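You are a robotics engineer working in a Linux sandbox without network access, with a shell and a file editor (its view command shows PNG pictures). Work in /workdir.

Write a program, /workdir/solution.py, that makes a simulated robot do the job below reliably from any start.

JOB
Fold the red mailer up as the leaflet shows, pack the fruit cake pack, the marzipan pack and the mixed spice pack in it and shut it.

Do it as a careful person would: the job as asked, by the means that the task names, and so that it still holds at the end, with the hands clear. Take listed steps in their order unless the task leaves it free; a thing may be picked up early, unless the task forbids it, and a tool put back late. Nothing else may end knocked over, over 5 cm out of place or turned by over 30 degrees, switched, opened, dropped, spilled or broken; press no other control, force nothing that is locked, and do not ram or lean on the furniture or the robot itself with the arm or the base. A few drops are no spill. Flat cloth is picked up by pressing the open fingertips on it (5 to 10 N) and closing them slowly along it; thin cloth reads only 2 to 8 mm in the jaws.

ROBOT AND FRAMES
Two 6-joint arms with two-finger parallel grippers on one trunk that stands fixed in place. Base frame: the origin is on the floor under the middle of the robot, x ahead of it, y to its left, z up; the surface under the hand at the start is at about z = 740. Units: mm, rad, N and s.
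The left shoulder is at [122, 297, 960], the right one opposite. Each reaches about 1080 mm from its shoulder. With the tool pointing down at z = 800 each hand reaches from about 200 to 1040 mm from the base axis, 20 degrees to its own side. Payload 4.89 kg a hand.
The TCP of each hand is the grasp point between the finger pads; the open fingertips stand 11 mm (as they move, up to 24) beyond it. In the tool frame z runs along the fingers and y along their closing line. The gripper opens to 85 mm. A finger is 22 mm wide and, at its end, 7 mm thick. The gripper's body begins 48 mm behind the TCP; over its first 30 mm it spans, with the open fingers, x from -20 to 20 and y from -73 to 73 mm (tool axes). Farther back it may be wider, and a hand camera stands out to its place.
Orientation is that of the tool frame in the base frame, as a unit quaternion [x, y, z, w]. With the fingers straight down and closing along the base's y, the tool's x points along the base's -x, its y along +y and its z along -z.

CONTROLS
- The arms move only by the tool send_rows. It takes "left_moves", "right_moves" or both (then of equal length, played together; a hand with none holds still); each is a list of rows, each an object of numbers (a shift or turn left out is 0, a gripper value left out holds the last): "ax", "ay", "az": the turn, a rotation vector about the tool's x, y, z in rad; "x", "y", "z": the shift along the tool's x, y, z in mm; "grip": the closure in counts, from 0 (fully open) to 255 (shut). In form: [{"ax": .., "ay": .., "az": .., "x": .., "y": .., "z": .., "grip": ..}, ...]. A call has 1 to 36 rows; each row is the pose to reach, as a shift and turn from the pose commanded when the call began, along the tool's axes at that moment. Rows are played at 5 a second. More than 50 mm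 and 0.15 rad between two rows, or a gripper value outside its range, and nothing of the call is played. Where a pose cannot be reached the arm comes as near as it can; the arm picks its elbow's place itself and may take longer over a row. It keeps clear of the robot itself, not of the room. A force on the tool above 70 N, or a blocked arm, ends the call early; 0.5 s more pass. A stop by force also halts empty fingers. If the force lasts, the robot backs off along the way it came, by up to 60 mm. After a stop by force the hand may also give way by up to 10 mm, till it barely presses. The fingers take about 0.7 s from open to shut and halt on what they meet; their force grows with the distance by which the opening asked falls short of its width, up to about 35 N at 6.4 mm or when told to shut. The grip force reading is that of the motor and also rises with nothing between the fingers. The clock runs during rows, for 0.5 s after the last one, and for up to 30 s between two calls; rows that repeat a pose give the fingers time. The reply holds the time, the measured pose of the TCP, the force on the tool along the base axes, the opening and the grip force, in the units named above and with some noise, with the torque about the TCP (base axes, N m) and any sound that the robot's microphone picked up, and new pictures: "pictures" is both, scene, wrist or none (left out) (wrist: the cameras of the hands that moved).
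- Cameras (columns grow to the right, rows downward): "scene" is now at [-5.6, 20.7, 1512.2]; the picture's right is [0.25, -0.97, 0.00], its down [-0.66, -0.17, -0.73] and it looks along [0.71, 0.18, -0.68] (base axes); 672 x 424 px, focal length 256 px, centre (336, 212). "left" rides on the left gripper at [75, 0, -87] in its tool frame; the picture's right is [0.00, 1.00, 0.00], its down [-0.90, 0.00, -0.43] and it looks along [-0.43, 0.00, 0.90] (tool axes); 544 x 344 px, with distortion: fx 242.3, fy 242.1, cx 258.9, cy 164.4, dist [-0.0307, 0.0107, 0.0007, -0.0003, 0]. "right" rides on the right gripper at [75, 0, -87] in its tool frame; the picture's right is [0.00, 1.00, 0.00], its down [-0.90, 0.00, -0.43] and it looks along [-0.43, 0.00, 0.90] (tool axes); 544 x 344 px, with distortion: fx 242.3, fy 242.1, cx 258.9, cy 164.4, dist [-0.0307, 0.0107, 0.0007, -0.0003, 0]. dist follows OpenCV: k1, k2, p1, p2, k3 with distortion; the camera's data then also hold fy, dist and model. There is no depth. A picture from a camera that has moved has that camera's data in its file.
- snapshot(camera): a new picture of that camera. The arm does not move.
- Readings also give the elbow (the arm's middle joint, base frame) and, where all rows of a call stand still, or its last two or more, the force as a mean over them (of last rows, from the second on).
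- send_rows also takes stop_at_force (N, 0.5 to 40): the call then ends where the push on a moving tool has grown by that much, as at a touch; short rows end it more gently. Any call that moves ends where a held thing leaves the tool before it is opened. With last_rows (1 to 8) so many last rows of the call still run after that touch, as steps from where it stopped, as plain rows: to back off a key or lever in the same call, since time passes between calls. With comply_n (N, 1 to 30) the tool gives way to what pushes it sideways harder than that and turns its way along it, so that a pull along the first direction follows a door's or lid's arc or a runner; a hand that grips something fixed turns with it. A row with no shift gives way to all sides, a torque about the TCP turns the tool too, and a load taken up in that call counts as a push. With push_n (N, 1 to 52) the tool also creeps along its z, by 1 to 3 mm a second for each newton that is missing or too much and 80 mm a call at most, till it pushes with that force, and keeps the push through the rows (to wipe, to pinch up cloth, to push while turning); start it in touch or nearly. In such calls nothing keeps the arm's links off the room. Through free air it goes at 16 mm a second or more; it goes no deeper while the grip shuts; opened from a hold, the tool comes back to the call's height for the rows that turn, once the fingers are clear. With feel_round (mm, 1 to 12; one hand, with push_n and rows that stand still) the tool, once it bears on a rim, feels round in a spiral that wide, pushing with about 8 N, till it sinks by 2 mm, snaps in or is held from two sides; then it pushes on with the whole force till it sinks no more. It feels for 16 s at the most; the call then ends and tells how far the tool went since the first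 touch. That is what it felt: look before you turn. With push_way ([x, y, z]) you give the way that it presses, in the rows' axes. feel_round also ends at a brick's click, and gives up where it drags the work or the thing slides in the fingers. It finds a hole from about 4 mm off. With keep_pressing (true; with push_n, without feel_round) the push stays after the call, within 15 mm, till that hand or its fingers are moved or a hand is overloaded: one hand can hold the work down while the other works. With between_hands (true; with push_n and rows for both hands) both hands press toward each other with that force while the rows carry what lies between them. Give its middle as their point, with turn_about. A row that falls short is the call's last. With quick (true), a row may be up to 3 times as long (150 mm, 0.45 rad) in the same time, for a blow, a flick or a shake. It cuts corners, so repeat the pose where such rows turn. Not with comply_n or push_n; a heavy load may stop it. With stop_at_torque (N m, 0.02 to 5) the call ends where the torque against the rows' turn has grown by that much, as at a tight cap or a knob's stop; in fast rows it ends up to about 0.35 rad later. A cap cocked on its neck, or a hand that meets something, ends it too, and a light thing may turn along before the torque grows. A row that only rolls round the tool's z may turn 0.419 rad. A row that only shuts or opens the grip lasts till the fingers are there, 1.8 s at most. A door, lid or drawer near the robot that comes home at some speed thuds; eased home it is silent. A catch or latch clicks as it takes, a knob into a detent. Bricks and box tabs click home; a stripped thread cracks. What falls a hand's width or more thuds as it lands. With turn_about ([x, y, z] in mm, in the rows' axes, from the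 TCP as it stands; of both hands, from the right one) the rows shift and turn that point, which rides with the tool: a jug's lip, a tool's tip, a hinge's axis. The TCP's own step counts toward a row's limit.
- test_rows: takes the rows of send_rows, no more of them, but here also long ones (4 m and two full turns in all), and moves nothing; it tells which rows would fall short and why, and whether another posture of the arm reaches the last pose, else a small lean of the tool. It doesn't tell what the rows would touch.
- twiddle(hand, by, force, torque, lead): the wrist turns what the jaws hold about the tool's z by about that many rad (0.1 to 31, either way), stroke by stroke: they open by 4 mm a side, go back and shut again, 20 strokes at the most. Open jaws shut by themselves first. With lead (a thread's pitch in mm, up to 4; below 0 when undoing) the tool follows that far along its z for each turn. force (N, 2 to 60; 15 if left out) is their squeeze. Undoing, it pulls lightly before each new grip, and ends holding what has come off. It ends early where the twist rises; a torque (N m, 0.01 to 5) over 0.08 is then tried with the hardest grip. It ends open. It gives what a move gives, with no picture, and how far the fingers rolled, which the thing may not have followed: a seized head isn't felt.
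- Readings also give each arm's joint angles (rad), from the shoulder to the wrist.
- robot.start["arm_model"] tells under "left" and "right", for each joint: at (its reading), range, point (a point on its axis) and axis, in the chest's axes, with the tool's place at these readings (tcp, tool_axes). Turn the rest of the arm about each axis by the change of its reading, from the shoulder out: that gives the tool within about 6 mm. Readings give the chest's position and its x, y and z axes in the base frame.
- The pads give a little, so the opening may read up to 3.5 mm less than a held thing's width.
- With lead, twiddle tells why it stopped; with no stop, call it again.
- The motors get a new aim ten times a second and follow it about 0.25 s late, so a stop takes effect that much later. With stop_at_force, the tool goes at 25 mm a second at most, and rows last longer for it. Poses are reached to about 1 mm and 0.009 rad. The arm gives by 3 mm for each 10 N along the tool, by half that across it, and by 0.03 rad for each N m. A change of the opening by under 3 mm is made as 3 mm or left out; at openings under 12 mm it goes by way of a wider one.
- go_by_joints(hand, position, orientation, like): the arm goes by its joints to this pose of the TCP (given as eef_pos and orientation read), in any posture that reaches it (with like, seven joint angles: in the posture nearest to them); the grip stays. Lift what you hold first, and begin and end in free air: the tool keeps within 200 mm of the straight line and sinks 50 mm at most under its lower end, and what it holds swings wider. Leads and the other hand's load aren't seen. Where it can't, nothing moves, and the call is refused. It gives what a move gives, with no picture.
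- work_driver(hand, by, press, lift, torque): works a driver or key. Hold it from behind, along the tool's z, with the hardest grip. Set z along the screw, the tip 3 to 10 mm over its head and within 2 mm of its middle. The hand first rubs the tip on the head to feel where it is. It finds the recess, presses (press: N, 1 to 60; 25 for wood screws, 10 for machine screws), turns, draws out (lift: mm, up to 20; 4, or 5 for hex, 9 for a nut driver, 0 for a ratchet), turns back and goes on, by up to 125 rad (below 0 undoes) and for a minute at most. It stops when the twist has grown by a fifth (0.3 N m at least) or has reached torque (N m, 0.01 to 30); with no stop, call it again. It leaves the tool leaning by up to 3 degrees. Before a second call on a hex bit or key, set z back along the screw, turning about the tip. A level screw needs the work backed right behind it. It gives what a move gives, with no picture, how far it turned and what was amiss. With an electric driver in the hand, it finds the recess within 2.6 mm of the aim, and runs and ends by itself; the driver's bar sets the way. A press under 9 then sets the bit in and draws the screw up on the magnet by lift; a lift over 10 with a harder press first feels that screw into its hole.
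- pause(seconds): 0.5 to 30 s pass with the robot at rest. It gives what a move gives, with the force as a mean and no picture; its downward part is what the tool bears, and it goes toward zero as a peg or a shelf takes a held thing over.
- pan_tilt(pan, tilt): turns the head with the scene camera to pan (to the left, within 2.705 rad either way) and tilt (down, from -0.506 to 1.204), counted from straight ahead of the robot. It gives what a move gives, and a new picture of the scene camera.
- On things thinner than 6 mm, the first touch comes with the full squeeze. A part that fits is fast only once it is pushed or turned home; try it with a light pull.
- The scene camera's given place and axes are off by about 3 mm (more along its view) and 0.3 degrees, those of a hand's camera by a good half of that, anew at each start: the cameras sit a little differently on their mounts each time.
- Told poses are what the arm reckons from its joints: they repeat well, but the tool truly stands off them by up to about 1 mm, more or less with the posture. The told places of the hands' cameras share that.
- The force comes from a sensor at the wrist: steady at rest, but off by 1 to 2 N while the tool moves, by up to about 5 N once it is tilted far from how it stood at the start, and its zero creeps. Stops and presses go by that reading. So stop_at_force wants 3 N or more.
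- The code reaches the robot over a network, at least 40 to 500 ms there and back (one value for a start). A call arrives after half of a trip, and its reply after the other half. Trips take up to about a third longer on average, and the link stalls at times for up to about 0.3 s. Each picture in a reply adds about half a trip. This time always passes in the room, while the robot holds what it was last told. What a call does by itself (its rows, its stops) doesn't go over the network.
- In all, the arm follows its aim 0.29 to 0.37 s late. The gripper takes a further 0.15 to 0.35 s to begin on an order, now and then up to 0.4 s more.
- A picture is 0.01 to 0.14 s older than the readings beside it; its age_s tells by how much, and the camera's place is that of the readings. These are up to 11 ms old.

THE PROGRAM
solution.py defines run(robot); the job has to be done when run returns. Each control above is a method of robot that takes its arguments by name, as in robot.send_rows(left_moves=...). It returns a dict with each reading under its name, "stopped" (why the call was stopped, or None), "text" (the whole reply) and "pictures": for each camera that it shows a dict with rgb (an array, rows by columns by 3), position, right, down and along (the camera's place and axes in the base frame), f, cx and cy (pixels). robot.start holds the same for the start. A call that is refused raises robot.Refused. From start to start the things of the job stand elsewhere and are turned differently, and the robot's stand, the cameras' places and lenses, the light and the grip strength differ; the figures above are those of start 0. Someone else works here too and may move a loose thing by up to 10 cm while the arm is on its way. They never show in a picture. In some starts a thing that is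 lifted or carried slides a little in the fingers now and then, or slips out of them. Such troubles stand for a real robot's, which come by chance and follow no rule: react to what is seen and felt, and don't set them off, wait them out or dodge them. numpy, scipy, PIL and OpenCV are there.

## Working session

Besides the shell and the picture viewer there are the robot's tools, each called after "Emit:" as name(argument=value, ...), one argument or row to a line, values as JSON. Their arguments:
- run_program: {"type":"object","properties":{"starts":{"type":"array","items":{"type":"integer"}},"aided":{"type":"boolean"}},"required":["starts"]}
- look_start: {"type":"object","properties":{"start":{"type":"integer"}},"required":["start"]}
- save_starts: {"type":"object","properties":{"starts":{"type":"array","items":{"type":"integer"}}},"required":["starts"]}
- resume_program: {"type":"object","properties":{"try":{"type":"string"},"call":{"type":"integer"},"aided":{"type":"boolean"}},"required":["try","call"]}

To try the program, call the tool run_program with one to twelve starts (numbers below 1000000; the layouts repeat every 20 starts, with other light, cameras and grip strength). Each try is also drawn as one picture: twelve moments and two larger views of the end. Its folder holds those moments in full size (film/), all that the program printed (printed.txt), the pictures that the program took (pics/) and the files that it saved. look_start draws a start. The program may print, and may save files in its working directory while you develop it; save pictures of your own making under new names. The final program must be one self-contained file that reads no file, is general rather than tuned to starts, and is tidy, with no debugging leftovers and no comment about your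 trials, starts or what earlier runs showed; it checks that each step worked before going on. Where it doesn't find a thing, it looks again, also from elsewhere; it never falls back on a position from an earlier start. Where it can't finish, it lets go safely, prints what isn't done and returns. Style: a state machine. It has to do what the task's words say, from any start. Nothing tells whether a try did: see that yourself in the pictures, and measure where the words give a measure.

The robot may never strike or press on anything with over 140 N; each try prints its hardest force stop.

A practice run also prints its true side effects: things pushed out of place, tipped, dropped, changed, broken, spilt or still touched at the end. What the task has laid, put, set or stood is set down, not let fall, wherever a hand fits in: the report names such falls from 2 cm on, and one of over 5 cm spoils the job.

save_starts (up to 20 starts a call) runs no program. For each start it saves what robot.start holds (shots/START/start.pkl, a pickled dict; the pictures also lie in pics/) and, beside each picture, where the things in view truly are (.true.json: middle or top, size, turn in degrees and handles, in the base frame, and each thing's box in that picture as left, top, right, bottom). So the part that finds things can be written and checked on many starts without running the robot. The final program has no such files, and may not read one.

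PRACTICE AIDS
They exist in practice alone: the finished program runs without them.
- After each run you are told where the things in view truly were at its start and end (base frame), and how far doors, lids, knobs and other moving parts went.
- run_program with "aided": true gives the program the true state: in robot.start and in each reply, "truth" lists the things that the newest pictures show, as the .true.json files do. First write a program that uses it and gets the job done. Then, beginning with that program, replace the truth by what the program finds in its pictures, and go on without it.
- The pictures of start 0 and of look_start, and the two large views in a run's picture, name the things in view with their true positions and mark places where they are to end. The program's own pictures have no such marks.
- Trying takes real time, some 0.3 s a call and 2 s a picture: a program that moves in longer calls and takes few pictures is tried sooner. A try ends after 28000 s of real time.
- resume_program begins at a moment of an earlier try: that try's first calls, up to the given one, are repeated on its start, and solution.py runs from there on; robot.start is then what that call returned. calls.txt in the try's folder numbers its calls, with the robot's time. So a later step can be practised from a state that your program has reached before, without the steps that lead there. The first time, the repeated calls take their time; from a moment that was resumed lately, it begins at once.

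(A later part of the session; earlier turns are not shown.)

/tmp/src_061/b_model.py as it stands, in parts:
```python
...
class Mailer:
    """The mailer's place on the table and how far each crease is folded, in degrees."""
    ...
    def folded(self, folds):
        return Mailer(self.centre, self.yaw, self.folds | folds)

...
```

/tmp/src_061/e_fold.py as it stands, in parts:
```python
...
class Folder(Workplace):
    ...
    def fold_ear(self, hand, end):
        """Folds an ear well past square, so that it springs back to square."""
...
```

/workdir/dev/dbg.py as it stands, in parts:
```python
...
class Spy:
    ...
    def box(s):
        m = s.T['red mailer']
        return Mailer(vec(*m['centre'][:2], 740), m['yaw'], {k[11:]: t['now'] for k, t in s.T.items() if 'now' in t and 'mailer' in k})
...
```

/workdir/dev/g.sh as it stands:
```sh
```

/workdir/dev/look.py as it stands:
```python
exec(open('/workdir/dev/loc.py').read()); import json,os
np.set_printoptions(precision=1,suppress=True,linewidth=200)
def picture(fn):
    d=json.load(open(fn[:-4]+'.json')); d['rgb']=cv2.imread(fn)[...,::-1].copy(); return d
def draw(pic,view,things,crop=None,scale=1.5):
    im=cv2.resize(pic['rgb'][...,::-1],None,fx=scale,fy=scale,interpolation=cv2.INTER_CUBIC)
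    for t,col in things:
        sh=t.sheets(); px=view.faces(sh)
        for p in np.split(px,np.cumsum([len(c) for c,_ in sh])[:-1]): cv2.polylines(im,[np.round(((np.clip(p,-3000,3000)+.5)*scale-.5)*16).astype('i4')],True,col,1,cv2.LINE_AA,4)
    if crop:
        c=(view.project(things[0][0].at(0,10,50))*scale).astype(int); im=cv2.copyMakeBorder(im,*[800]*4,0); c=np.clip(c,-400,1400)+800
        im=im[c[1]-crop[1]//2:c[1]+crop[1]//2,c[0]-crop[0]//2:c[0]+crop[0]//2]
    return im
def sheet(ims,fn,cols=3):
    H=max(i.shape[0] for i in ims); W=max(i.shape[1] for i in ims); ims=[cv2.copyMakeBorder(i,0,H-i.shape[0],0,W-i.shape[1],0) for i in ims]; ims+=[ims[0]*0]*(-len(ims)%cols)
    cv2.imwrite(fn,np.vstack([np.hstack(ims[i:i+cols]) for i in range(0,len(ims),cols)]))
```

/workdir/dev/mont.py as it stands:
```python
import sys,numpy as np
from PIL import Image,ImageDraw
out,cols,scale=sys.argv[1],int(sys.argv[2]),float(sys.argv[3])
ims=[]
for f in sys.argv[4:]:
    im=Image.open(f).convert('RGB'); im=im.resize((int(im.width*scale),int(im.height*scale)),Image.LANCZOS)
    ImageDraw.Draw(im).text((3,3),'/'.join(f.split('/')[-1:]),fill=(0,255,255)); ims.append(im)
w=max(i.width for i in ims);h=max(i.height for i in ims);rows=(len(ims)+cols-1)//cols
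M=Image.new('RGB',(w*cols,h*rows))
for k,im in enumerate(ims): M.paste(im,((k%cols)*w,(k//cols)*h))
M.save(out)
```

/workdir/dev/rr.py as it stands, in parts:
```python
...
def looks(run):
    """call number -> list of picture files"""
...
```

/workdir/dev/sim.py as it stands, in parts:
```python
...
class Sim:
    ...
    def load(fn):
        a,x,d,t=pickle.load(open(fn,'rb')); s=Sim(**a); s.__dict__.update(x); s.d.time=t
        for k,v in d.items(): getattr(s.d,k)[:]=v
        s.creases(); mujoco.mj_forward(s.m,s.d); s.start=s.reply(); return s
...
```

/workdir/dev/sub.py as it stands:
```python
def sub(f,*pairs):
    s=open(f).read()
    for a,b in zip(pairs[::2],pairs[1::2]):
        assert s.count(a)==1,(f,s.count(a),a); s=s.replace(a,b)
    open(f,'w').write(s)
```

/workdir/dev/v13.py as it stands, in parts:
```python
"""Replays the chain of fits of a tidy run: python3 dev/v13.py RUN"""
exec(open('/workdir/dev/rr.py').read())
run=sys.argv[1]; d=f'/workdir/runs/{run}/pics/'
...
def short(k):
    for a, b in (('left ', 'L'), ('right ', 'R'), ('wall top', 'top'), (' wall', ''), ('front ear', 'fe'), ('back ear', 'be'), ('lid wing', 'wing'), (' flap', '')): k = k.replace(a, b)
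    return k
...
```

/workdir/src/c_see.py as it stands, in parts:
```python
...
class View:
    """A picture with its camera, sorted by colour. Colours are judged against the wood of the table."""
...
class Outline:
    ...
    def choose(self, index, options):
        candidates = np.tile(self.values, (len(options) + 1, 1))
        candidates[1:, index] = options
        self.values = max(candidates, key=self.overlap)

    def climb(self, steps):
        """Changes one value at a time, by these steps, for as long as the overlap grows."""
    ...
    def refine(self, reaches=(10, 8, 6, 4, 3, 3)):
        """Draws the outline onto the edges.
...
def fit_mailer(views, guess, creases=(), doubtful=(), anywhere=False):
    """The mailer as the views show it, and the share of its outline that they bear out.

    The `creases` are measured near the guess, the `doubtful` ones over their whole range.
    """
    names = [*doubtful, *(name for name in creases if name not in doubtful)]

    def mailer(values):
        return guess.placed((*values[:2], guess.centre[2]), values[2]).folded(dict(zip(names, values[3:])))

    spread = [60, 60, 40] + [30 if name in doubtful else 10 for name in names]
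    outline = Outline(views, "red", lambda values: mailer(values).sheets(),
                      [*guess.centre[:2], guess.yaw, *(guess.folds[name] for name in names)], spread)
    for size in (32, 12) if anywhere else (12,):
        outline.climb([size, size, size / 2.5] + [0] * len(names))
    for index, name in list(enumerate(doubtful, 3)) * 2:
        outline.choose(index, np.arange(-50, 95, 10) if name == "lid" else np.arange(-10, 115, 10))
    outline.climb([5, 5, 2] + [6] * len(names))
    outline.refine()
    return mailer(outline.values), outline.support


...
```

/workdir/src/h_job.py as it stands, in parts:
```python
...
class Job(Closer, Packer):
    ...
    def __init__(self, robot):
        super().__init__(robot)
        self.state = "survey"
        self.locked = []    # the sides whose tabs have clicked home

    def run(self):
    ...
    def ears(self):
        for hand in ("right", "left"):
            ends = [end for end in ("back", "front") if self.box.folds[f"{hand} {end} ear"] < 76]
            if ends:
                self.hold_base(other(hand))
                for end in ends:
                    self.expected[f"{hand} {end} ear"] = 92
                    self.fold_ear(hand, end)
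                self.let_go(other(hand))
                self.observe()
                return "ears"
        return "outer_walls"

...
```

```bash
cd /workdir && cat > dev/v14.py <<'EOF'
"""Can the fit tell an unworked crease from a worked one? python3 dev/v14.py PART NPARTS"""
exec(open('/workdir/dev/rr.py').read())
def short(k):
    for a, b in (('left ', 'L'), ('right ', 'R'), ('wall top', 'top'), (' wall', ''), ('front ear', 'fe'), ('back ear', 'be'), ('lid wing', 'wing'), (' flap', '')): k = k.replace(a, b)
    return k
runs=sorted(os.path.basename(d) for p in('055','060','061') for d in glob.glob(f'/workdir/runs/{p}_*'))[int(sys.argv[1])::int(sys.argv[2])]
for run in runs:
    try: L=looks(run)
    except AssertionError as e: print('skip',e); continue
    F={int(f.split('_')[-1][:-4]):pickle.load(open(f,'rb')) for f in glob.glob(f'/workdir/runs/{run}/fit_*.pkl')}
    ns=sorted(n for n in F if n in L); out=[]
    for a,b in zip(ns,ns[1:]):
        c,y,f,springy,exp,*_=F[b]
        if not exp or len(L[b])<3: continue
        guess=Mailer(c,y,f).folded(exp)
        V=[View(picture(p)) for p in L[b]]; box,s=fit_mailer(V,guess,springy,list(exp))
        t=','.join(f'{box.folds[k]:.0f}' for k in exp)
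        if len(L[a])==3 and any(w in k for k in exp for w in('back ear','wing','tuck','outer')):
            V=[View(picture(p)) for p in L[a]]; box,s=fit_mailer(V,guess,springy,list(exp))
            t+='/'+','.join(f'{box.folds[k]:.0f}' for k in exp)+('' if s>.7 else '?')
        out.append(short(list(exp)[0])+' '+t)
    print(run[:3]+run[9:],' | '.join(out),flush=True)
EOF
(python3 dev/v14.py 0 2 > g1.txt 2>&1 & python3 dev/v14.py 1 2 > g2.txt 2>&1; wait); cat g1.txt g2.txt
```

```text
05541 front 87,-17,-19 | back 39,75 | back 75,-27 | Rbe 94,90/-3,-20 | Lbe 91,95/-4,-22 | Louter 51,22/-3,7 | Router 52,23/-1,3 | Rwing 94/-0 | Lwing 86/-1 | tuck 63/2 | lid 130,91/-24,63
05544 front 86,-17,-18 | back 39,75 | back 74,-25 | Rbe 92,88/-2,-18 | Lbe 92,93/-3,-18 | Louter 52,22/-2,5 | Router 52,21/0,0 | Rwing 91/-1 | Lwing 89/-0 | tuck 56/1 | lid 128,81/-21,56
05550 front 87,-19,-18 | back 39,76 | back 73,-25 | Rbe 95,91/-1,-20 | Lbe 93,93/-2,-20 | Louter 51,22/-1,2 | Router 52,24/-1,1 | Rwing 91/-2 | Lwing 90/-2 | tuck 56/-1 | lid 128,80/-22,57
05556 front 87,-20,-22 | back 38,76 | back 74,-26 | Rbe 93,91/-2,-21 | Lbe 92,92/-3,-23 | Louter 52,24/-1,1 | Router 50,24/-0,0 | Rwing 93/-1 | Lwing 91/-1 | tuck 56/3 | lid 89,82/-21,56
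05558 front 84,-12,-10 | back 38,76 | back 75,-27 | Rbe 91,90/-3,-13 | Lbe 93,92/-2,-12 | Louter 52,21/-0,1 | Router 53,21/1,-3 | Rwing 91/-2 | Lwing 91/-1 | tuck 59/1 | lid 87,84/-22,59
05560 front 85,-18,-19 | back 38,76 | back 76,-28 | Rbe 95,90/-5,-20 | Lbe 94,93/-5,-22 | Louter 50,23/-1,2 | Router 53,21/-0,1 | Rwing 91/-0 | Lwing 88/-2 | tuck 53/1 | lid 85,84/-20,53
06063 front 86,-12,-14 | back 38,75 | back 74,-27 | Rbe 95,89/-3,-14 | Lbe 91,92/-3,-14 | Louter 52,20/-2,4 | Router 52,24/-1,1 | Rwing 92/-2 | Lwing 90/-1 | tuck 63/2 | lid 128,80/-23,63
06066 front 85,-12,-6 | back 38,75 | back 75,-26 | Rbe 92,92/-2,-13 | Lbe 94,93/-3,-13 | Louter 52,19/-2,4 | Router 52,22/-0,-0 | Rwing 92/-2 | Lwing 89/-2 | tuck 62/3 | lid 88,84/-24,62
06069 front 85,-19,-20 | back 39,76 | back 74,-26 | Rbe 94,91/-2,-20 | Lbe 92,90/-4,-21 | Louter 52,21/-3,8 | Router 53,22/-1,5 | Rwing 91/-1 | Lwing 90/-0 | tuck 64/2 | lid 131,93/-25,63
06072 front 85,-13,-11 | back 38,74 | back 73,-25 | Rbe 95,88/-2,-14 | Lbe 93,93/-3,-13 | Louter 50,22/-1,1 | Router 58,12/-0,-1 | Rwing 92/-1 | Lwing 89/-1 | tuck 61/2 | lid 87,84/-22,61
06075 front 87,-2,-21 | back 38,77 | back 74,-26 | Rbe 92,88/-4,-22 | Lbe 94,92/-3,-22 | Louter 51,23/-3,8 | Router 51,23/0,-1 | Rwing 91/-2 | Lwing 89/-1 | tuck 62/2 | lid 134,95/-24,62
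06086 front -1,-0,0 | front -1,0,1 | front 84,-11,-8 | back 38,75 | back 73,-24 | Rbe 94,88/-3,-12 | Lbe 93,92/-3,-12 | Louter 51,21/-1,3 | Router 51,23/-1,3 | Rwing 91/-1 | Lwing 91/-1 | tuck 58/3 | lid 128,80/-20,58
06163 front 86,-15,-17 | back 38,76 | back 75,-27 | Rbe 93,91/-4,-17 | Lbe 91,93/-5,-17 | Louter 50,21/-2,5 | Router 56,16/-1,1 | Rwing 93/-1 | Lwing 88/-0 | tuck 63/2 | lid 84,81/-23,63
06186 front 85,-14,-7 | back 38,75 | back 73,-24 | Rbe 95,89/-3,-14 | Lbe 92,91/-4,-15 | Louter 51,23/-2,3 | Router 50,24/-1,4 | Rwing 92/-1 | Lwing 90/-1 | tuck 57/3 | lid 88,83/-21,56
06191 front 85,-15,-15 | back 38,76 | back 76,-29 | Rbe 92,89/-4,-15 | Lbe 93,94/-3,-15 | Louter 51,24/-3,7 | Router 52,22/0,-1 | Rwing 92/-1 | Lwing 91/-1 | tuck 65/2 | lid 129,82/-25,65
06194 front 87,-22,-21 | back 38,77 | back 74,-27 | Rbe 90,90/-3,-22 | Lbe 94,96/-3,-23 | Louter 52,23/-2,3 | Router 51,23/-0,1 | Rwing 91/-1 | Lwing 92/-1 | tuck 62/2 | lid 85,193/-23,62
05542 front 86,-11,-10 | back 39,75 | back 72,-24 | Rbe 94,87/-3,-13 | Lbe 94,98/-2,-14 | Louter 52,23/-1,2 | Router 52,22/-1,1 | Rwing 91/-2 | Lwing 92/0 | tuck 64/1 | lid 84,174/-24,63
05546 
05554 front 85,-17,-16 | back 38,77 | back 74,-27 | Rbe 93,87/-2,-18 | Lbe 94,95/-2,-19 | Louter 53,21/-1,4 | Router 53,16/-2,3 | Rwing 92/-1 | Lwing 91/-1 | tuck 64/2 | lid 85,86/-25,64
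05557 front 87,-22,-22 | back 39,76 | back 73,-24 | Rbe 91,91/-3,-23 | Lbe 92,96/-3,-26 | Louter 52,24/-1,3 | Router 52,23/-1,1 | Rwing 89/-0 | Lwing 92/0 | tuck 61/1 | lid 86,82/-23,61
05559 front 85,-12,-13 | back 38,75 | back 73,-24 | Rbe 93,89/-3,-12 | Lbe 93,93/-3,-12 | Louter 52,22/-2,4 | Router 54,17/0,0 | Rwing 90/-1 | Lwing 90/0 | tuck 62/3 | lid 128,79/-23,62
05567 front 87,-22,-22 | back 38,77 | back 75,-28 | Rbe 92,90/-4,-23 | Lbe 94,97/-2,-24 | Louter 53,23/1,-2 | Router 54,17/-1,2 | Rwing 90/-2 | Lwing 92/-1 | tuck 64/2 | lid 89,82/-24,64
06065 front 86,-16,-15 | back 38,75 | back 73,-24 | Rbe 92,91/-2,-18 | Lbe 94,91/-3,-18 | Louter 52,23/-2,5 | Router 54,16/-1,2 | Rwing 90/-1 | Lwing 91/-1 | tuck 61/2 | lid 85,85/-23,61
06068 front 84,-13,-11 | back 38,76 | back 75,-27 | Rbe 93,89/-4,-13 | Lbe 95,92/-3,-13 | Louter 52,24/1,-0 | Router 54,20/-0,3 | Rwing 90/-1 | Lwing 92/-0 | tuck 64/2 | lid 134,97/-26,64
06071 front 87,-20,-19 | back 38,77 | back 75,-28 | Rbe 93,89/-3,-20 | Lbe 93,96/-2,-20 | Louter 52,21/-1,2 | Router 53,22/-1,2 | Rwing 91/-2 | Lwing 91/-2 | tuck 57/3 | lid 129,79/-20,57
06073 front 85,-13,-12 | back 38,75 | back 74,-27 | Rbe 90,89/-3,-14 | Lbe 95,97/-2,-13 | Louter 53,22/-2,4 | Router 51,22/1,-1 | Rwing 89/-2 | Lwing 90/-2 | tuck 56/1 | lid 131,94/-20,56
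06080 front 84,-13,-14 | back 38,75 | back 75,-27 | Rbe 93,88/-2,-15 | Lbe 93,94/-2,-16 | Louter 53,21/-1,3 | Router 53,17/-1,3 | Rwing 90/-1 | Lwing 90/-1 | tuck 63/0 | lid 85,85/-25,63
06093 front 87,-23,-23 | back 38,77 | back 74,-27 | Rbe 92,90/-3,-24 | Lbe 94,95/-3,-24 | Louter 52,22/1,-2 | Router 52,20/-1,2 | Rwing 90/-1 | Lwing 91/-1 | tuck 63/2 | lid 86,194/-23,63
06183 front 88,-18,-20 | back 38,75 | back 76,-27 | Rbe 94,87/-7,-20 | Lbe 92,93/-8,-21 | Louter 52,21/-0,1 | Router 53,23/-1,2 | Rwing 93/-0 | Lwing 90/-1 | tuck 63/0 | lid 84,171/-25,63
06187 front 86,-15,-16 | back 38,76 | back 66,-17 | Rbe 90,90/-4,-16 | Lbe 94,95/-3,-16 | Louter 51,24/0,-1 | Router 53,21/-1,1 | Rwing 91/-2 | Lwing 89/-3 | tuck 63/2 | lid 85,83/-19,63
06193 front 87,-22,-22 | back 38,77 | back 74,-26 | Rbe 89,93/-3,150 | Lbe 95,96/-3,-23 | Louter 52,23/0,-1 | Router 51,22/-1,3 | Rwing 90/-1 | Lwing 91/-1 | tuck 60/2 | lid 131,79/-22,60
06197 front 85,-18,-18 | back 38,76 | back 74,-26 | Rbe 92,86/-2,-19 | Lbe 92,93/-3,-20 | Louter 51,21/-3,7 | Router 52,22/-2,5 | Rwing 91/-1 | Lwing 89/-1 | tuck 62/2 | lid 125,84/-23,62
```

```bash
cd /workdir && for r in 101 109 104; do ls runs/062_start$r/pics | grep png | tr '\n' ' ' | sed 's/.png//g; s/_left/L/g; s/_right/R/g; s/_scene/S/g'; echo; done; grep -h -B4 -A12 "not in the fingers\|fingers met" runs/0{49,50,55,60,61}_*/trace.txt | cut -c1-150 | head -90
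```

```text
000L 000R 000S 001L 001R 001S 004L 017L 017R 017S 020L 030L 030R 030S 033L 046L 046R 046S 056L 056R 056S 064L 064R 064S 067R 067S 085L 085R 085S 096L 096R 096S 104L 104R 104S 122L 122R 122S 134L 134R 134S 142L 142R 142S 156L 156R 156S 170L 170R 170S 189L 189R 189S 208L 208R 208S 226L 226S 242L 242R 242S 262L 262R 262S 282L 282R 282S 299L 299R 299S 301L 306L 312L 319L 320L 325L 331L 338L 339L 344L 350L 352L 352R 352S 372L 372R 372S 
000L 000R 000S 001L 001R 001S 006L 017L 017R 017S 019R 031L 031R 031S 033L 046L 046R 046S 049L 049S 071L 071R 071S 080L 080R 080S 099L 099R 099S 112L 112R 112S 120L 120R 120S 134L 134R 134S 148L 148R 148S 167L 167R 167S 186L 186R 186S 204L 204S 220L 220R 220S 240L 240R 240S 260L 260R 260S 276L 276R 276S 278L 283L 289L 296L 298R 303R 309R 316R 318L 323L 330L 332L 332R 332S 351L 351R 351S 
000L 000R 000S 001L 001R 001S 004R 016L 016R 016S 019L 031L 031R 031S 041L 041R 041S 051L 051R 051S 054L 054S 075L 075R 075S 085L 085R 085S 104L 104R 104S 117L 117R 117S 125L 125R 125S 139L 139R 139S 153L 153R 153S 172L 172R 172S 191L 191R 191S 209L 209S 224L 224R 224S 244L 244R 244S 264L 264R 264S 280L 280R 280S 282L 287L 293L 300L 302R 307R 314R 320R 322L 327L 327R 327S 329L 334L 340L 342L 342R 342S 361L 361R 361S 
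16 55s park/take L3 w60 z37  marz(639 121 749 -151)  
17 57s park/take L4 w60 z5    
18 60s park/take L6 w31 z5    
19 61s park/take L4 w60 z5    
!! clear_table Setback('the marzipan pack is not in the fingers')
20 63s withdraw/release L4 w60 z7    
21 64s withdraw/release L3 w60 z108    
22 71s observe/look LR30 w85 z280    
   fit True [ 0.8 -0.2] 0.3 {} 0.1s 
   pack cake (array([3.7, 5.7]), np.float64(-0.4)) 
   pack marzipan (array([0.5, 2. ]), np.float64(-0.2)) 
   pack spice (array([0.2, 0.2]), np.float64(0.3)) 
== clear_table after call 22
23 77s take/make_way R18 w85 z260    
24 81s take/look L16 w60 z110    
   pack marzipan (array([0.2, 0.7]), np.float64(0.3)) 
25 82s park/take L3 w60 z37    
--
257 849s stow/take R3 w62 z37  spic(939 -198 750 13)  
258 852s stow/take R4 w62 z5  spic(965 -176 750 13)  
259 854s stow/take R6 w34 z5    
260 857s stow/take R4 w62 z5    
!! pack Setback('the mixed spice pack is not in the fingers')
261 858s withdraw/release R4 w59 z7    
262 860s withdraw/release R3 w59 z107    
263 865s observe/look LR22 w85 z280    
   fit True [-0.   0.9] 0.2 {} 0.1s 
   pack cake (array([ 1.6, 17.9]), np.float64(0.8)) 
   pack marzipan (array([0.5, 7. ]), np.float64(-0.5)) 
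   pack spice (array([-4.,  6.]), np.float64(10.4)) 
== pack after call 263
264 871s take/make_way L18 w85 z260    
265 878s take/look R23 w62 z110    
   pack spice (array([0.6, 0.2]), np.float64(-0.1)) 
266 880s park/take R3 w62 z40    
--
17 57s park/take L3 w62 z37  spic(679 1 750 -81)  
18 59s park/take L4 w62 z5  spic(689 -36 750 -75)  
19 61s park/take L6 w33 z5    
20 63s park/take L4 w62 z5    
!! clear_table Setback('the mixed spice pack is not in the fingers')
21 65s withdraw/release L4 w59 z7    
22 66s withdraw/release L3 w59 z107    
23 71s observe/look LR23 w85 z268    
24 74s observe/look LR7 pics w85 z281    
   fit True [-0.6  0.1] -0.3 {} 0.1s 
   pack cake (array([-2.5,  3.5]), np.float64(-0.4)) 
   pack marzipan (array([0. , 1.1]), np.float64(2.5)) 
   pack spice (array([2.1, 2.5]), np.float64(-5.6)) 
== clear_table after call 24
25 78s take/make_way L17 w85 z261    
26 84s take/look R22 w62 z151    
27 86s take/look R7 pics w62 z110    
--
16 62s park/take L3 w60 z37  marz(631 97 749 147)  
17 64s park/take L4 w60 z5  marz(619 135 749 139)  
18 67s park/take L6 w31 z5    
19 69s park/take L4 w60 z5    
!! clear_table Setback('the marzipan pack is not in the fingers')
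20 71s withdraw/release L4 w60 z7    
21 72s withdraw/release L3 w60 z107    
22 78s observe/look LR26 pics w85 z279 r[-4,-4,-1]   
   fit True [ 0.4 -2.1] -0.2 {} 0.1s 
   pack cake (array([ 0.9, -3.3]), np.float64(0.4)) 
   pack marzipan (array([-0.2, -1.9]), np.float64(0.1)) 
   pack spice (array([ 0.1, -4.3]), np.float64(2.3)) 
== clear_table after call 22
23 85s take/make_way R21 w85 z260    
24 91s take/look L24 pics w60 z110    
   pack marzipan (array([-0.9,  2.3]), np.float64(0.5)) 
25 93s park/take L3 w60 z37    
--
4 21s park/take L3 w60 z37    
5 23s park/take L4 w60 z5    
6 26s park/take L6 w31 z5    
7 29s park/take L4 w60 z5    
!! clear_table Setback('the marzipan pack is not in the fingers')
8 30s withdraw/release L4 w60 z7    
9 32s withdraw/release L3 w60 z106    
10 39s observe/look LR28 pics w85 z280    
   fit True [824.1 331.6] -30.3 {}
   pack cake (array([761.5, 666.2]), -43) 
   pack marzipan (array([673.6, -10.3]), -41) 
   pack spice (array([888.1,  16.1]), -15) 
== clear_table after call 10
11 45s take/make_way L17 w85 z260    
12 50s close_look/look R16 pics w60 z110    
   pack marzipan (array([674.5, -10.9]), -40) 
13 51s park/take R3 w60 z37    
--
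```

```bash
cd /workdir && python3 dev/mont.py m.png 4 0.7 runs/062_start104/pics/{322_left,329_left,334_left,340_left}.png runs/062_start101/pics/{020_left,033_left}.png runs/062_start109/pics/{019_right,033_left}.png
```

```text
(no output)
```

View /workdir/m.png

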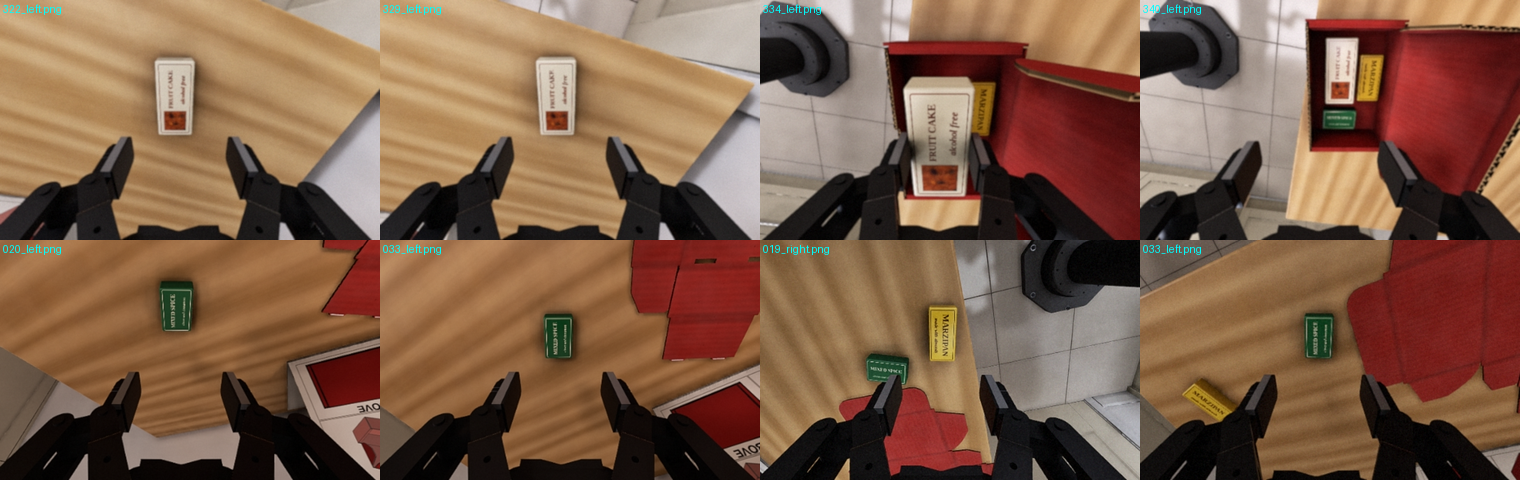

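```bash
cd /workdir && cat dev/sub.py && python3 - <<'EOF'
import sys; sys.path.insert(0,'dev')
from sub import sub
sub('src/c_see.py','''    for index, name in list(enumerate(doubtful, 3)) * 2:
        outline.choose(index, np.arange(-50, 95, 10) if name == "lid" else np.arange(-10, 115, 10))
    outline.climb([5, 5, 2] + [6] * len(names))
    outline.refine()
''','''    for _ in range(2 if doubtful else 1):    # a flap that is seen edge on only shows once the rest is in place
        for index, name in list(enumerate(doubtful, 3)) * 2:
            outline.choose(index, np.arange(-50, 95, 10) if name == "lid" else np.arange(-30, 115, 10))
        outline.climb([5, 5, 2] + [6] * len(names))
        outline.refine()
''')
sub('src/h_job.py','''        self.locked = []    # the sides whose tabs have clicked home
''','''        self.worked = set()    # the ears that a finger has been over
        self.locked = []       # the sides whose tabs have clicked home
''','''            ends = [end for end in ("back", "front") if self.box.folds[f"{hand} {end} ear"] < 76]
''','''            ends = [end for end in ("back", "front")
                    if (hand, end) not in self.worked or self.box.folds[f"{hand} {end} ear"] < 76]
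''','''                    self.fold_ear(hand, end)
''','''                    self.fold_ear(hand, end)
                    self.worked.add((hand, end))
''')
EOF
python3 dev/v13.py 062_start110; (python3 dev/v14.py 0 2 > g1.txt 2>&1 & python3 dev/v14.py 1 2 > g2.txt 2>&1; wait); cat g1.txt g2.txt
```

```text
def sub(f,*pairs):
    s=open(f).read()
    for a,b in zip(pairs[::2],pairs[1::2]):
        assert s.count(a)==1,(f,s.count(a),a); s=s.replace(a,b)
    open(f,'w').write(s)
1 [735.4 380.9] -97.2 0.99 {}
43 [732.7 345.6] -97.0 0.98 {}
65 [734.6 346.3] -96.9 0.95 {'front': 88, 'Lfe': -25, 'Rfe': -24}
74 [693.8 134.3] 165.1 0.95 {'front': 87, 'Lfe': -22, 'Rfe': -23}
94 [694.8 135.3] 165.1 0.94 {'front': 76, 'Lfe': -22, 'Rfe': -21, 'back': 38}
107 [696.  136.2] 165.1 0.93 {'front': 77, 'Lfe': -21, 'Rfe': -21, 'back': 75, 'lid': -27}
115 [691.  133.8] -79.0 0.91 {'front': 77, 'Lfe': -25, 'Rfe': -24, 'back': 71, 'lid': -28}
130 [691.7 133.9] -79.1 0.94 {'front': 67, 'Lfe': -26, 'Rfe': 88, 'back': 66, 'lid': -29, 'Rbe': 92}
140 [692.  133.7] -79.0 0.96 {'front': 67, 'Lfe': -26, 'Rfe': 90, 'back': 64, 'lid': -29, 'Rbe': 93, 'Lbe': 93}
160 [692.9 132.8] -78.6 0.94 {'front': 66, 'Lfe': -26, 'Rfe': 90, 'back': 64, 'lid': -29, 'Rbe': 93, 'Lbe': 91, 'Louter': 52, 'Linner': 22}
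179 [693.6 134. ] -78.8 0.89 {'front': 66, 'Lfe': -26, 'Rfe': 94, 'back': 64, 'lid': -29, 'Rbe': 93, 'Lbe': 93, 'Louter': 52, 'Linner': 18, 'Router': 51, 'Rinner': 24}
05541 front 87,-17,-19 | back 39,75 | back 75,-27 | Rbe 94,90/-3,-20 | Lbe 91,95/-4,-22 | Louter 51,22/-3,7 | Router 52,23/-1,3 | Rwing 94/-0 | Lwing 86/-1 | tuck 63/2 | lid 128,79/-24,63
05544 front 86,-17,-18 | back 39,75 | back 74,-25 | Rbe 92,90/-2,-18 | Lbe 91,93/-3,-18 | Louter 52,22/-2,5 | Router 52,21/0,0 | Rwing 91/-1 | Lwing 89/-0 | tuck 56/1 | lid 128,81/-21,56
05550 front 87,-19,-18 | back 39,76 | back 73,-25 | Rbe 95,91/-1,-20 | Lbe 93,93/-2,-20 | Louter 51,22/-1,3 | Router 52,24/-1,1 | Rwing 91/-2 | Lwing 90/-2 | tuck 56/-1 | lid 124,83/-22,57
05556 front 87,-20,-22 | back 38,76 | back 74,-26 | Rbe 93,92/-2,-21 | Lbe 92,92/-3,-23 | Louter 52,24/-1,2 | Router 50,24/-0,0 | Rwing 93/-1 | Lwing 91/-1 | tuck 56/3 | lid 128,81/-21,56
05558 front 84,-12,-10 | back 38,76 | back 75,-27 | Rbe 91,90/-3,-13 | Lbe 93,92/-2,-12 | Louter 52,21/-0,1 | Router 53,21/1,-3 | Rwing 91/-2 | Lwing 91/-1 | tuck 59/1 | lid 86,83/-22,58
05560 front 85,-18,-19 | back 38,76 | back 76,-28 | Rbe 95,90/-5,-20 | Lbe 94,93/-5,-22 | Louter 50,23/-1,2 | Router 53,21/-0,1 | Rwing 91/-0 | Lwing 88/-2 | tuck 53/1 | lid 86,83/-20,53
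06063 front 86,-12,-14 | back 38,75 | back 74,-27 | Rbe 95,89/-3,-14 | Lbe 91,92/-3,-14 | Louter 52,20/-2,4 | Router 53,24/-1,1 | Rwing 92/-2 | Lwing 90/-1 | tuck 63/2 | lid 85,86/-23,63
06066 front 85,-12,-6 | back 38,75 | back 75,-26 | Rbe 92,92/-2,-13 | Lbe 94,93/-3,-13 | Louter 52,18/-2,4 | Router 52,22/-0,-0 | Rwing 92/-2 | Lwing 89/-2 | tuck 62/3 | lid 86,81/-24,62
06069 front 85,-19,-20 | back 39,76 | back 74,-26 | Rbe 94,91/-2,-20 | Lbe 92,90/-4,-21 | Louter 52,21/-3,7 | Router 53,22/-1,5 | Rwing 91/-1 | Lwing 90/-0 | tuck 64/2 | lid 127,80/-25,63
06072 front 85,-13,-11 | back 38,74 | back 73,-25 | Rbe 95,88/-2,-14 | Lbe 93,93/-3,-13 | Louter 48,22/-1,1 | Router 58,12/-0,-1 | Rwing 92/-1 | Lwing 89/-1 | tuck 61/1 | lid 86,82/-22,61
06075 front 87,-18,-20 | back 38,77 | back 74,-26 | Rbe 92,88/-4,-22 | Lbe 94,92/-3,-22 | Louter 51,23/-3,8 | Router 51,23/0,-1 | Rwing 91/-2 | Lwing 89/-1 | tuck 62/2 | lid 134,94/-24,62
06086 front -1,-0,0 | front -1,0,1 | front 84,-11,-8 | back 38,75 | back 73,-24 | Rbe 94,88/-3,-12 | Lbe 93,92/-3,-12 | Louter 51,21/-1,3 | Router 51,23/-1,3 | Rwing 91/-1 | Lwing 91/-1 | tuck 58/3 | lid 127,81/-20,58
06163 front 86,-15,-17 | back 38,76 | back 75,-27 | Rbe 93,91/-4,-17 | Lbe 91,93/-5,-17 | Louter 50,21/-2,5 | Router 56,15/-1,1 | Rwing 93/-1 | Lwing 88/-0 | tuck 63/2 | lid 88,83/-23,63
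06186 front 85,-14,-8 | back 38,75 | back 73,-24 | Rbe 95,89/-3,-14 | Lbe 92,91/-4,-15 | Louter 51,23/-2,4 | Router 50,24/-1,4 | Rwing 92/-1 | Lwing 90/-1 | tuck 57/3 | lid 127,80/-21,57
06191 front 85,-15,-15 | back 38,76 | back 76,-29 | Rbe 92,89/-4,-15 | Lbe 93,94/-3,-15 | Louter 51,24/-3,7 | Router 52,22/0,-1 | Rwing 91/-1 | Lwing 91/-1 | tuck 65/2 | lid 88,83/-25,65
06194 front 87,-22,-21 | back 38,77 | back 74,-27 | Rbe 90,90/-3,-22 | Lbe 94,96/-3,-23 | Louter 52,23/-2,3 | Router 51,23/-0,1 | Rwing 91/-1 | Lwing 92/-1 | tuck 62/3 | lid 85,86/-23,62
05542 front 86,-11,-11 | back 39,75 | back 72,-24 | Rbe 94,87/-3,-13 | Lbe 94,98/-2,-14 | Louter 52,23/-1,2 | Router 52,22/-1,1 | Rwing 91/-2 | Lwing 92/0 | tuck 64/1 | lid 88,83/-24,63
05546 
05554 front 85,-17,-16 | back 38,77 | back 74,-27 | Rbe 93,87/-2,-18 | Lbe 94,95/-3,-19 | Louter 53,21/-1,4 | Router 52,18/-2,3 | Rwing 92/-1 | Lwing 91/-1 | tuck 64/2 | lid 131,89/-25,64
05557 front 87,-22,-22 | back 39,76 | back 73,-24 | Rbe 91,91/-3,-23 | Lbe 92,96/-3,-26 | Louter 52,24/-1,3 | Router 52,23/-1,1 | Rwing 89/-0 | Lwing 92/0 | tuck 61/0 | lid 88,83/-23,61
05559 front 85,-12,-13 | back 38,75 | back 73,-24 | Rbe 93,89/-3,-12 | Lbe 93,93/-3,-12 | Louter 52,22/-2,4 | Router 53,17/0,0 | Rwing 90/-1 | Lwing 90/0 | tuck 62/2 | lid 131,90/-23,62
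05567 front 87,-22,-22 | back 38,77 | back 75,-28 | Rbe 92,90/-4,-23 | Lbe 94,97/-2,-24 | Louter 53,23/1,-2 | Router 54,17/-1,2 | Rwing 90/-2 | Lwing 92/-1 | tuck 64/2 | lid 89,82/-24,64
06065 front 86,-16,-15 | back 38,75 | back 73,-24 | Rbe 92,91/-2,-18 | Lbe 94,91/-3,-18 | Louter 52,23/-2,5 | Router 54,17/-1,2 | Rwing 90/-1 | Lwing 91/-1 | tuck 61/2 | lid 84,87/-23,61
06068 front 84,-13,-11 | back 38,76 | back 75,-27 | Rbe 93,89/-4,-13 | Lbe 95,92/-3,-13 | Louter 52,24/1,-1 | Router 54,20/-0,3 | Rwing 90/-1 | Lwing 92/-0 | tuck 64/2 | lid 87,81/-26,64
06071 front 87,-20,-19 | back 38,77 | back 75,-28 | Rbe 91,89/-3,-20 | Lbe 93,96/-2,-20 | Louter 52,21/-1,3 | Router 52,22/-1,2 | Rwing 91/-2 | Lwing 91/-2 | tuck 57/3 | lid 131,86/-20,57
06073 front 85,-13,-12 | back 38,75 | back 74,-27 | Rbe 90,89/-3,-14 | Lbe 95,97/-2,-13 | Louter 53,22/-2,3 | Router 51,23/1,-1 | Rwing 89/-2 | Lwing 90/-2 | tuck 56/1 | lid 130,95/-20,56
06080 front 84,-13,-14 | back 38,75 | back 75,-27 | Rbe 93,88/-2,-15 | Lbe 93,94/-2,-16 | Louter 53,21/-1,3 | Router 53,18/-1,3 | Rwing 90/-1 | Lwing 90/-1 | tuck 63/0 | lid 84,171/-25,63
06093 front 87,-23,-23 | back 38,77 | back 74,-27 | Rbe 92,90/-3,-24 | Lbe 94,95/-3,-24 | Louter 52,22/1,-2 | Router 52,20/-1,2 | Rwing 90/-1 | Lwing 91/-1 | tuck 63/2 | lid 130,88/-23,63
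06183 front 88,-18,-20 | back 38,75 | back 76,-27 | Rbe 94,87/-7,-20 | Lbe 92,93/-8,-21 | Louter 52,21/-0,1 | Router 53,23/-1,2 | Rwing 93/-0 | Lwing 90/-1 | tuck 63/0 | lid 88,82/-25,63
06187 front 86,-15,-16 | back 38,76 | back 66,-17 | Rbe 93,90/-4,-16 | Lbe 94,95/-3,-16 | Louter 51,24/0,-1 | Router 53,21/-1,2 | Rwing 91/-2 | Lwing 90/-2 | tuck 63/2 | lid 130,83/-19,63
06193 front 87,-22,-22 | back 38,77 | back 74,-26 | Rbe 92,94/-3,-23 | Lbe 95,96/-3,-23 | Louter 52,23/1,-2 | Router 51,22/-1,3 | Rwing 90/-1 | Lwing 91/-1 | tuck 60/2 | lid 131,80/-22,60
06197 front 85,-18,-18 | back 38,76 | back 74,-26 | Rbe 92,86/-2,-19 | Lbe 92,93/-3,-20 | Louter 51,21/-3,7 | Router 52,22/-2,5 | Rwing 91/-1 | Lwing 89/-1 | tuck 62/2 | lid 128,81/-23,62
```

```bash
cd /workdir && cat src/*.py > solution.py && python3 -c "import solution" && bash dev/g.sh 2>&1 | cut -c1-200 | head -40
```

```text
0 W [645. 180.] frui:l0/32>[ 615. -210.]e139 marz:l0/0>[ 475. -160.]e74 mixe:l0/0>[375. -60.]e67 drag70 drag52 turn-190 turn15 turn-244 R R R | 1018s 340 calls 48 looks cpu 9
     ['arms 3 lid_flaps/swing_wing/fork', ]
1 W [695. 130.] marz:l180/0>[675. 570.]e45 mixe:l0/20>[830. 775.]e160 drag70 drag70 drag32 turn-124 turn319 turn-244 L L L | 997s 335 calls 47 looks cpu 10
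     ['arms 3 lid_flaps/swing_wing/fork']
2 W [685. 140.] marz:r270/20>[ 875. -190.]e80 mixe:r0/0>[ 725. -225.]e60 drag70 drag32 turn221 turn-244 R R L | 941s 320 calls 45 looks cpu 6
     ['arms 3 lid_flaps/swing_wing/fork']
3 W [680. 145.] marz:r0/0>[ 855. -165.]e75 mixe:l180/0>[800. 565.]e195 drag52 turn235 turn-244 L R L | 928s 315 calls 44 looks cpu 6
     ['arms 4 lid_flaps/swing_wing/fork']
4 W [730. 125.] marz:r0/0>[ 870. -165.]e75 mixe:l180/0>[735. 525.]e70 drag70 drag70 turn59 turn-244 L R L | 957s 324 calls 45 looks cpu 9
     ['arms 3 lid_flaps/swing_wing/fork']
5 W [725. 125.] marz:l0/0>[820. 585.]e150 mixe:l0/0>[700. 530.]e40 turn284 turn-244 L L L | 899s 305 calls 43 looks cpu 5
     ['arms 3 lid_flaps/swing_wing/fork']
6 W [695. 130.] marz:l180/0>[870. 600.]e235 mixe:l0/32>[815. 715.]e165 drag70 turn223 turn-244 L L L | 925s 312 calls 44 looks cpu 6
     ['arms 3 lid_flaps/swing_wing/fork']
7 W [650. 170.] marz:l180/0>[385. -20.]e56 mixe:r180/0>[ 725. -175.]e217 turn321 turn-244 R R L | 897s 307 calls 43 looks cpu 5
     ['arms 3 lid_flaps/swing_wing/fork',  'right leaf 44 ears/fold_ear']
8 W [640. 185.] frui:l180/0>[ 615. -205.]e133 marz:l0/0>[ 490. -165.]e77 mixe:l180/0>[375. -65.]e63 drag70 drag70 drag32 turn135 turn-244 R R R | 1023s 342 calls 48 looks cpu 7
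     ['arms 3 lid_flaps/swing_wing/fork']
9 W [690. 135.] marz:l0/0>[680. 550.]e55 mixe:l0/0>[900. 530.]e285 turn-15 turn-244 L L L | 907s 308 calls 43 looks cpu 5
     ['arms 3 lid_flaps/swing_wing/fork']
10 W [690. 135.] marz:l180/0>[870. 660.]e245 mixe:l180/0>[810. 770.]e190 turn262 turn-244 L L L | 908s 307 calls 43 looks cpu 5
     ['arms 3 lid_flaps/swing_wing/fork']
11 W [655. 165.] frui:l0/0>[895. 530.]e21 marz:l180/0>[ 600. -215.]e116 mixe:r180/0>[ 735. -210.]e175 drag70 drag70 drag70 drag70 turn86 turn-244 R R L | 1044s 349 calls 49 looks cpu 10
     ['arms 3 lid_flaps/swing_wing/fork', 'right wall 39 lid_flaps/squeeze_wing']
12 W [690. 135.] marz:r180/0>[ 860. -205.]e76 mixe:r180/0>[ 735. -235.]e50 turn261 turn-244 R R L | 906s 308 calls 43 looks cpu 5
     ['arms 3 lid_flaps/swing_wing/fork']
13 W [620. 200.] frui:l180/42>[895. 560.]e46 marz:l180/0>[ 690. -150.]e179 mixe:l180/0>[ 565. -170.]e77 turn324 turn-244 R R L | 956s 321 calls 45 looks cpu 5
     ['arms 3 lid_flaps/swing_wing/fork', ]
14 W [655. 170.] frui:l0/0>[385. -50.]e61 marz:l0/0>[ 465. -155.]e80 mixe:l0/0>[ 600. -195.]e158 turn316 turn-244 R R R | 936s 319 calls 45 looks cpu 5
     ['arms 4 lid_flaps/swing_wing/fork', ]
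15 W [660. 165.] frui:l180/42>[415. -80.]e81 marz:l0/0>[ 585. -245.]e98 mixe:r0/0>[ 700. -195.]e201 turn270 turn-244 R R R | 937s 319 calls 45 looks cpu 5
     ['arms 3 lid_flaps/swing_wing/fork', ]
16 W [685. 140.] marz:r180/0>[ 790. -210.]e75 mixe:l180/0>[865. 590.]e265 drag70 drag52 turn241 turn-244 L R L | 948s 321 calls 45 looks cpu 8
     ['arms 3 lid_flaps/swing_wing/fork']
17 W [685. 140.] marz:r180/20>[ 855. -125.]e169 mixe:l0/0>[905. 495.]e295 turn14 turn-244 L R L | 911s 309 calls 43 looks cpu 5
     ['arms 3 lid_flaps/swing_wing/fork']
18 W [655. 170.] frui:l180/20>[ 580. -210.]e98 marz:l180/0>[420. -70.]e88 mixe:l0/0>[ 455. -195.]e21 turn308 turn-244 R R R | 938s 318 calls 45 looks cpu 5
     ['arms 3 lid_flaps/swing_wing/fork', ]
19 W [685. 140.] marz:l180/20>[825. 495.]e215 mixe:r0/0>[ 750. -220.]e70 turn236 turn-244 R L L | 895s 305 calls 43 looks cpu 5
     ['arms 3 lid_flaps/swing_wing/fork']
```

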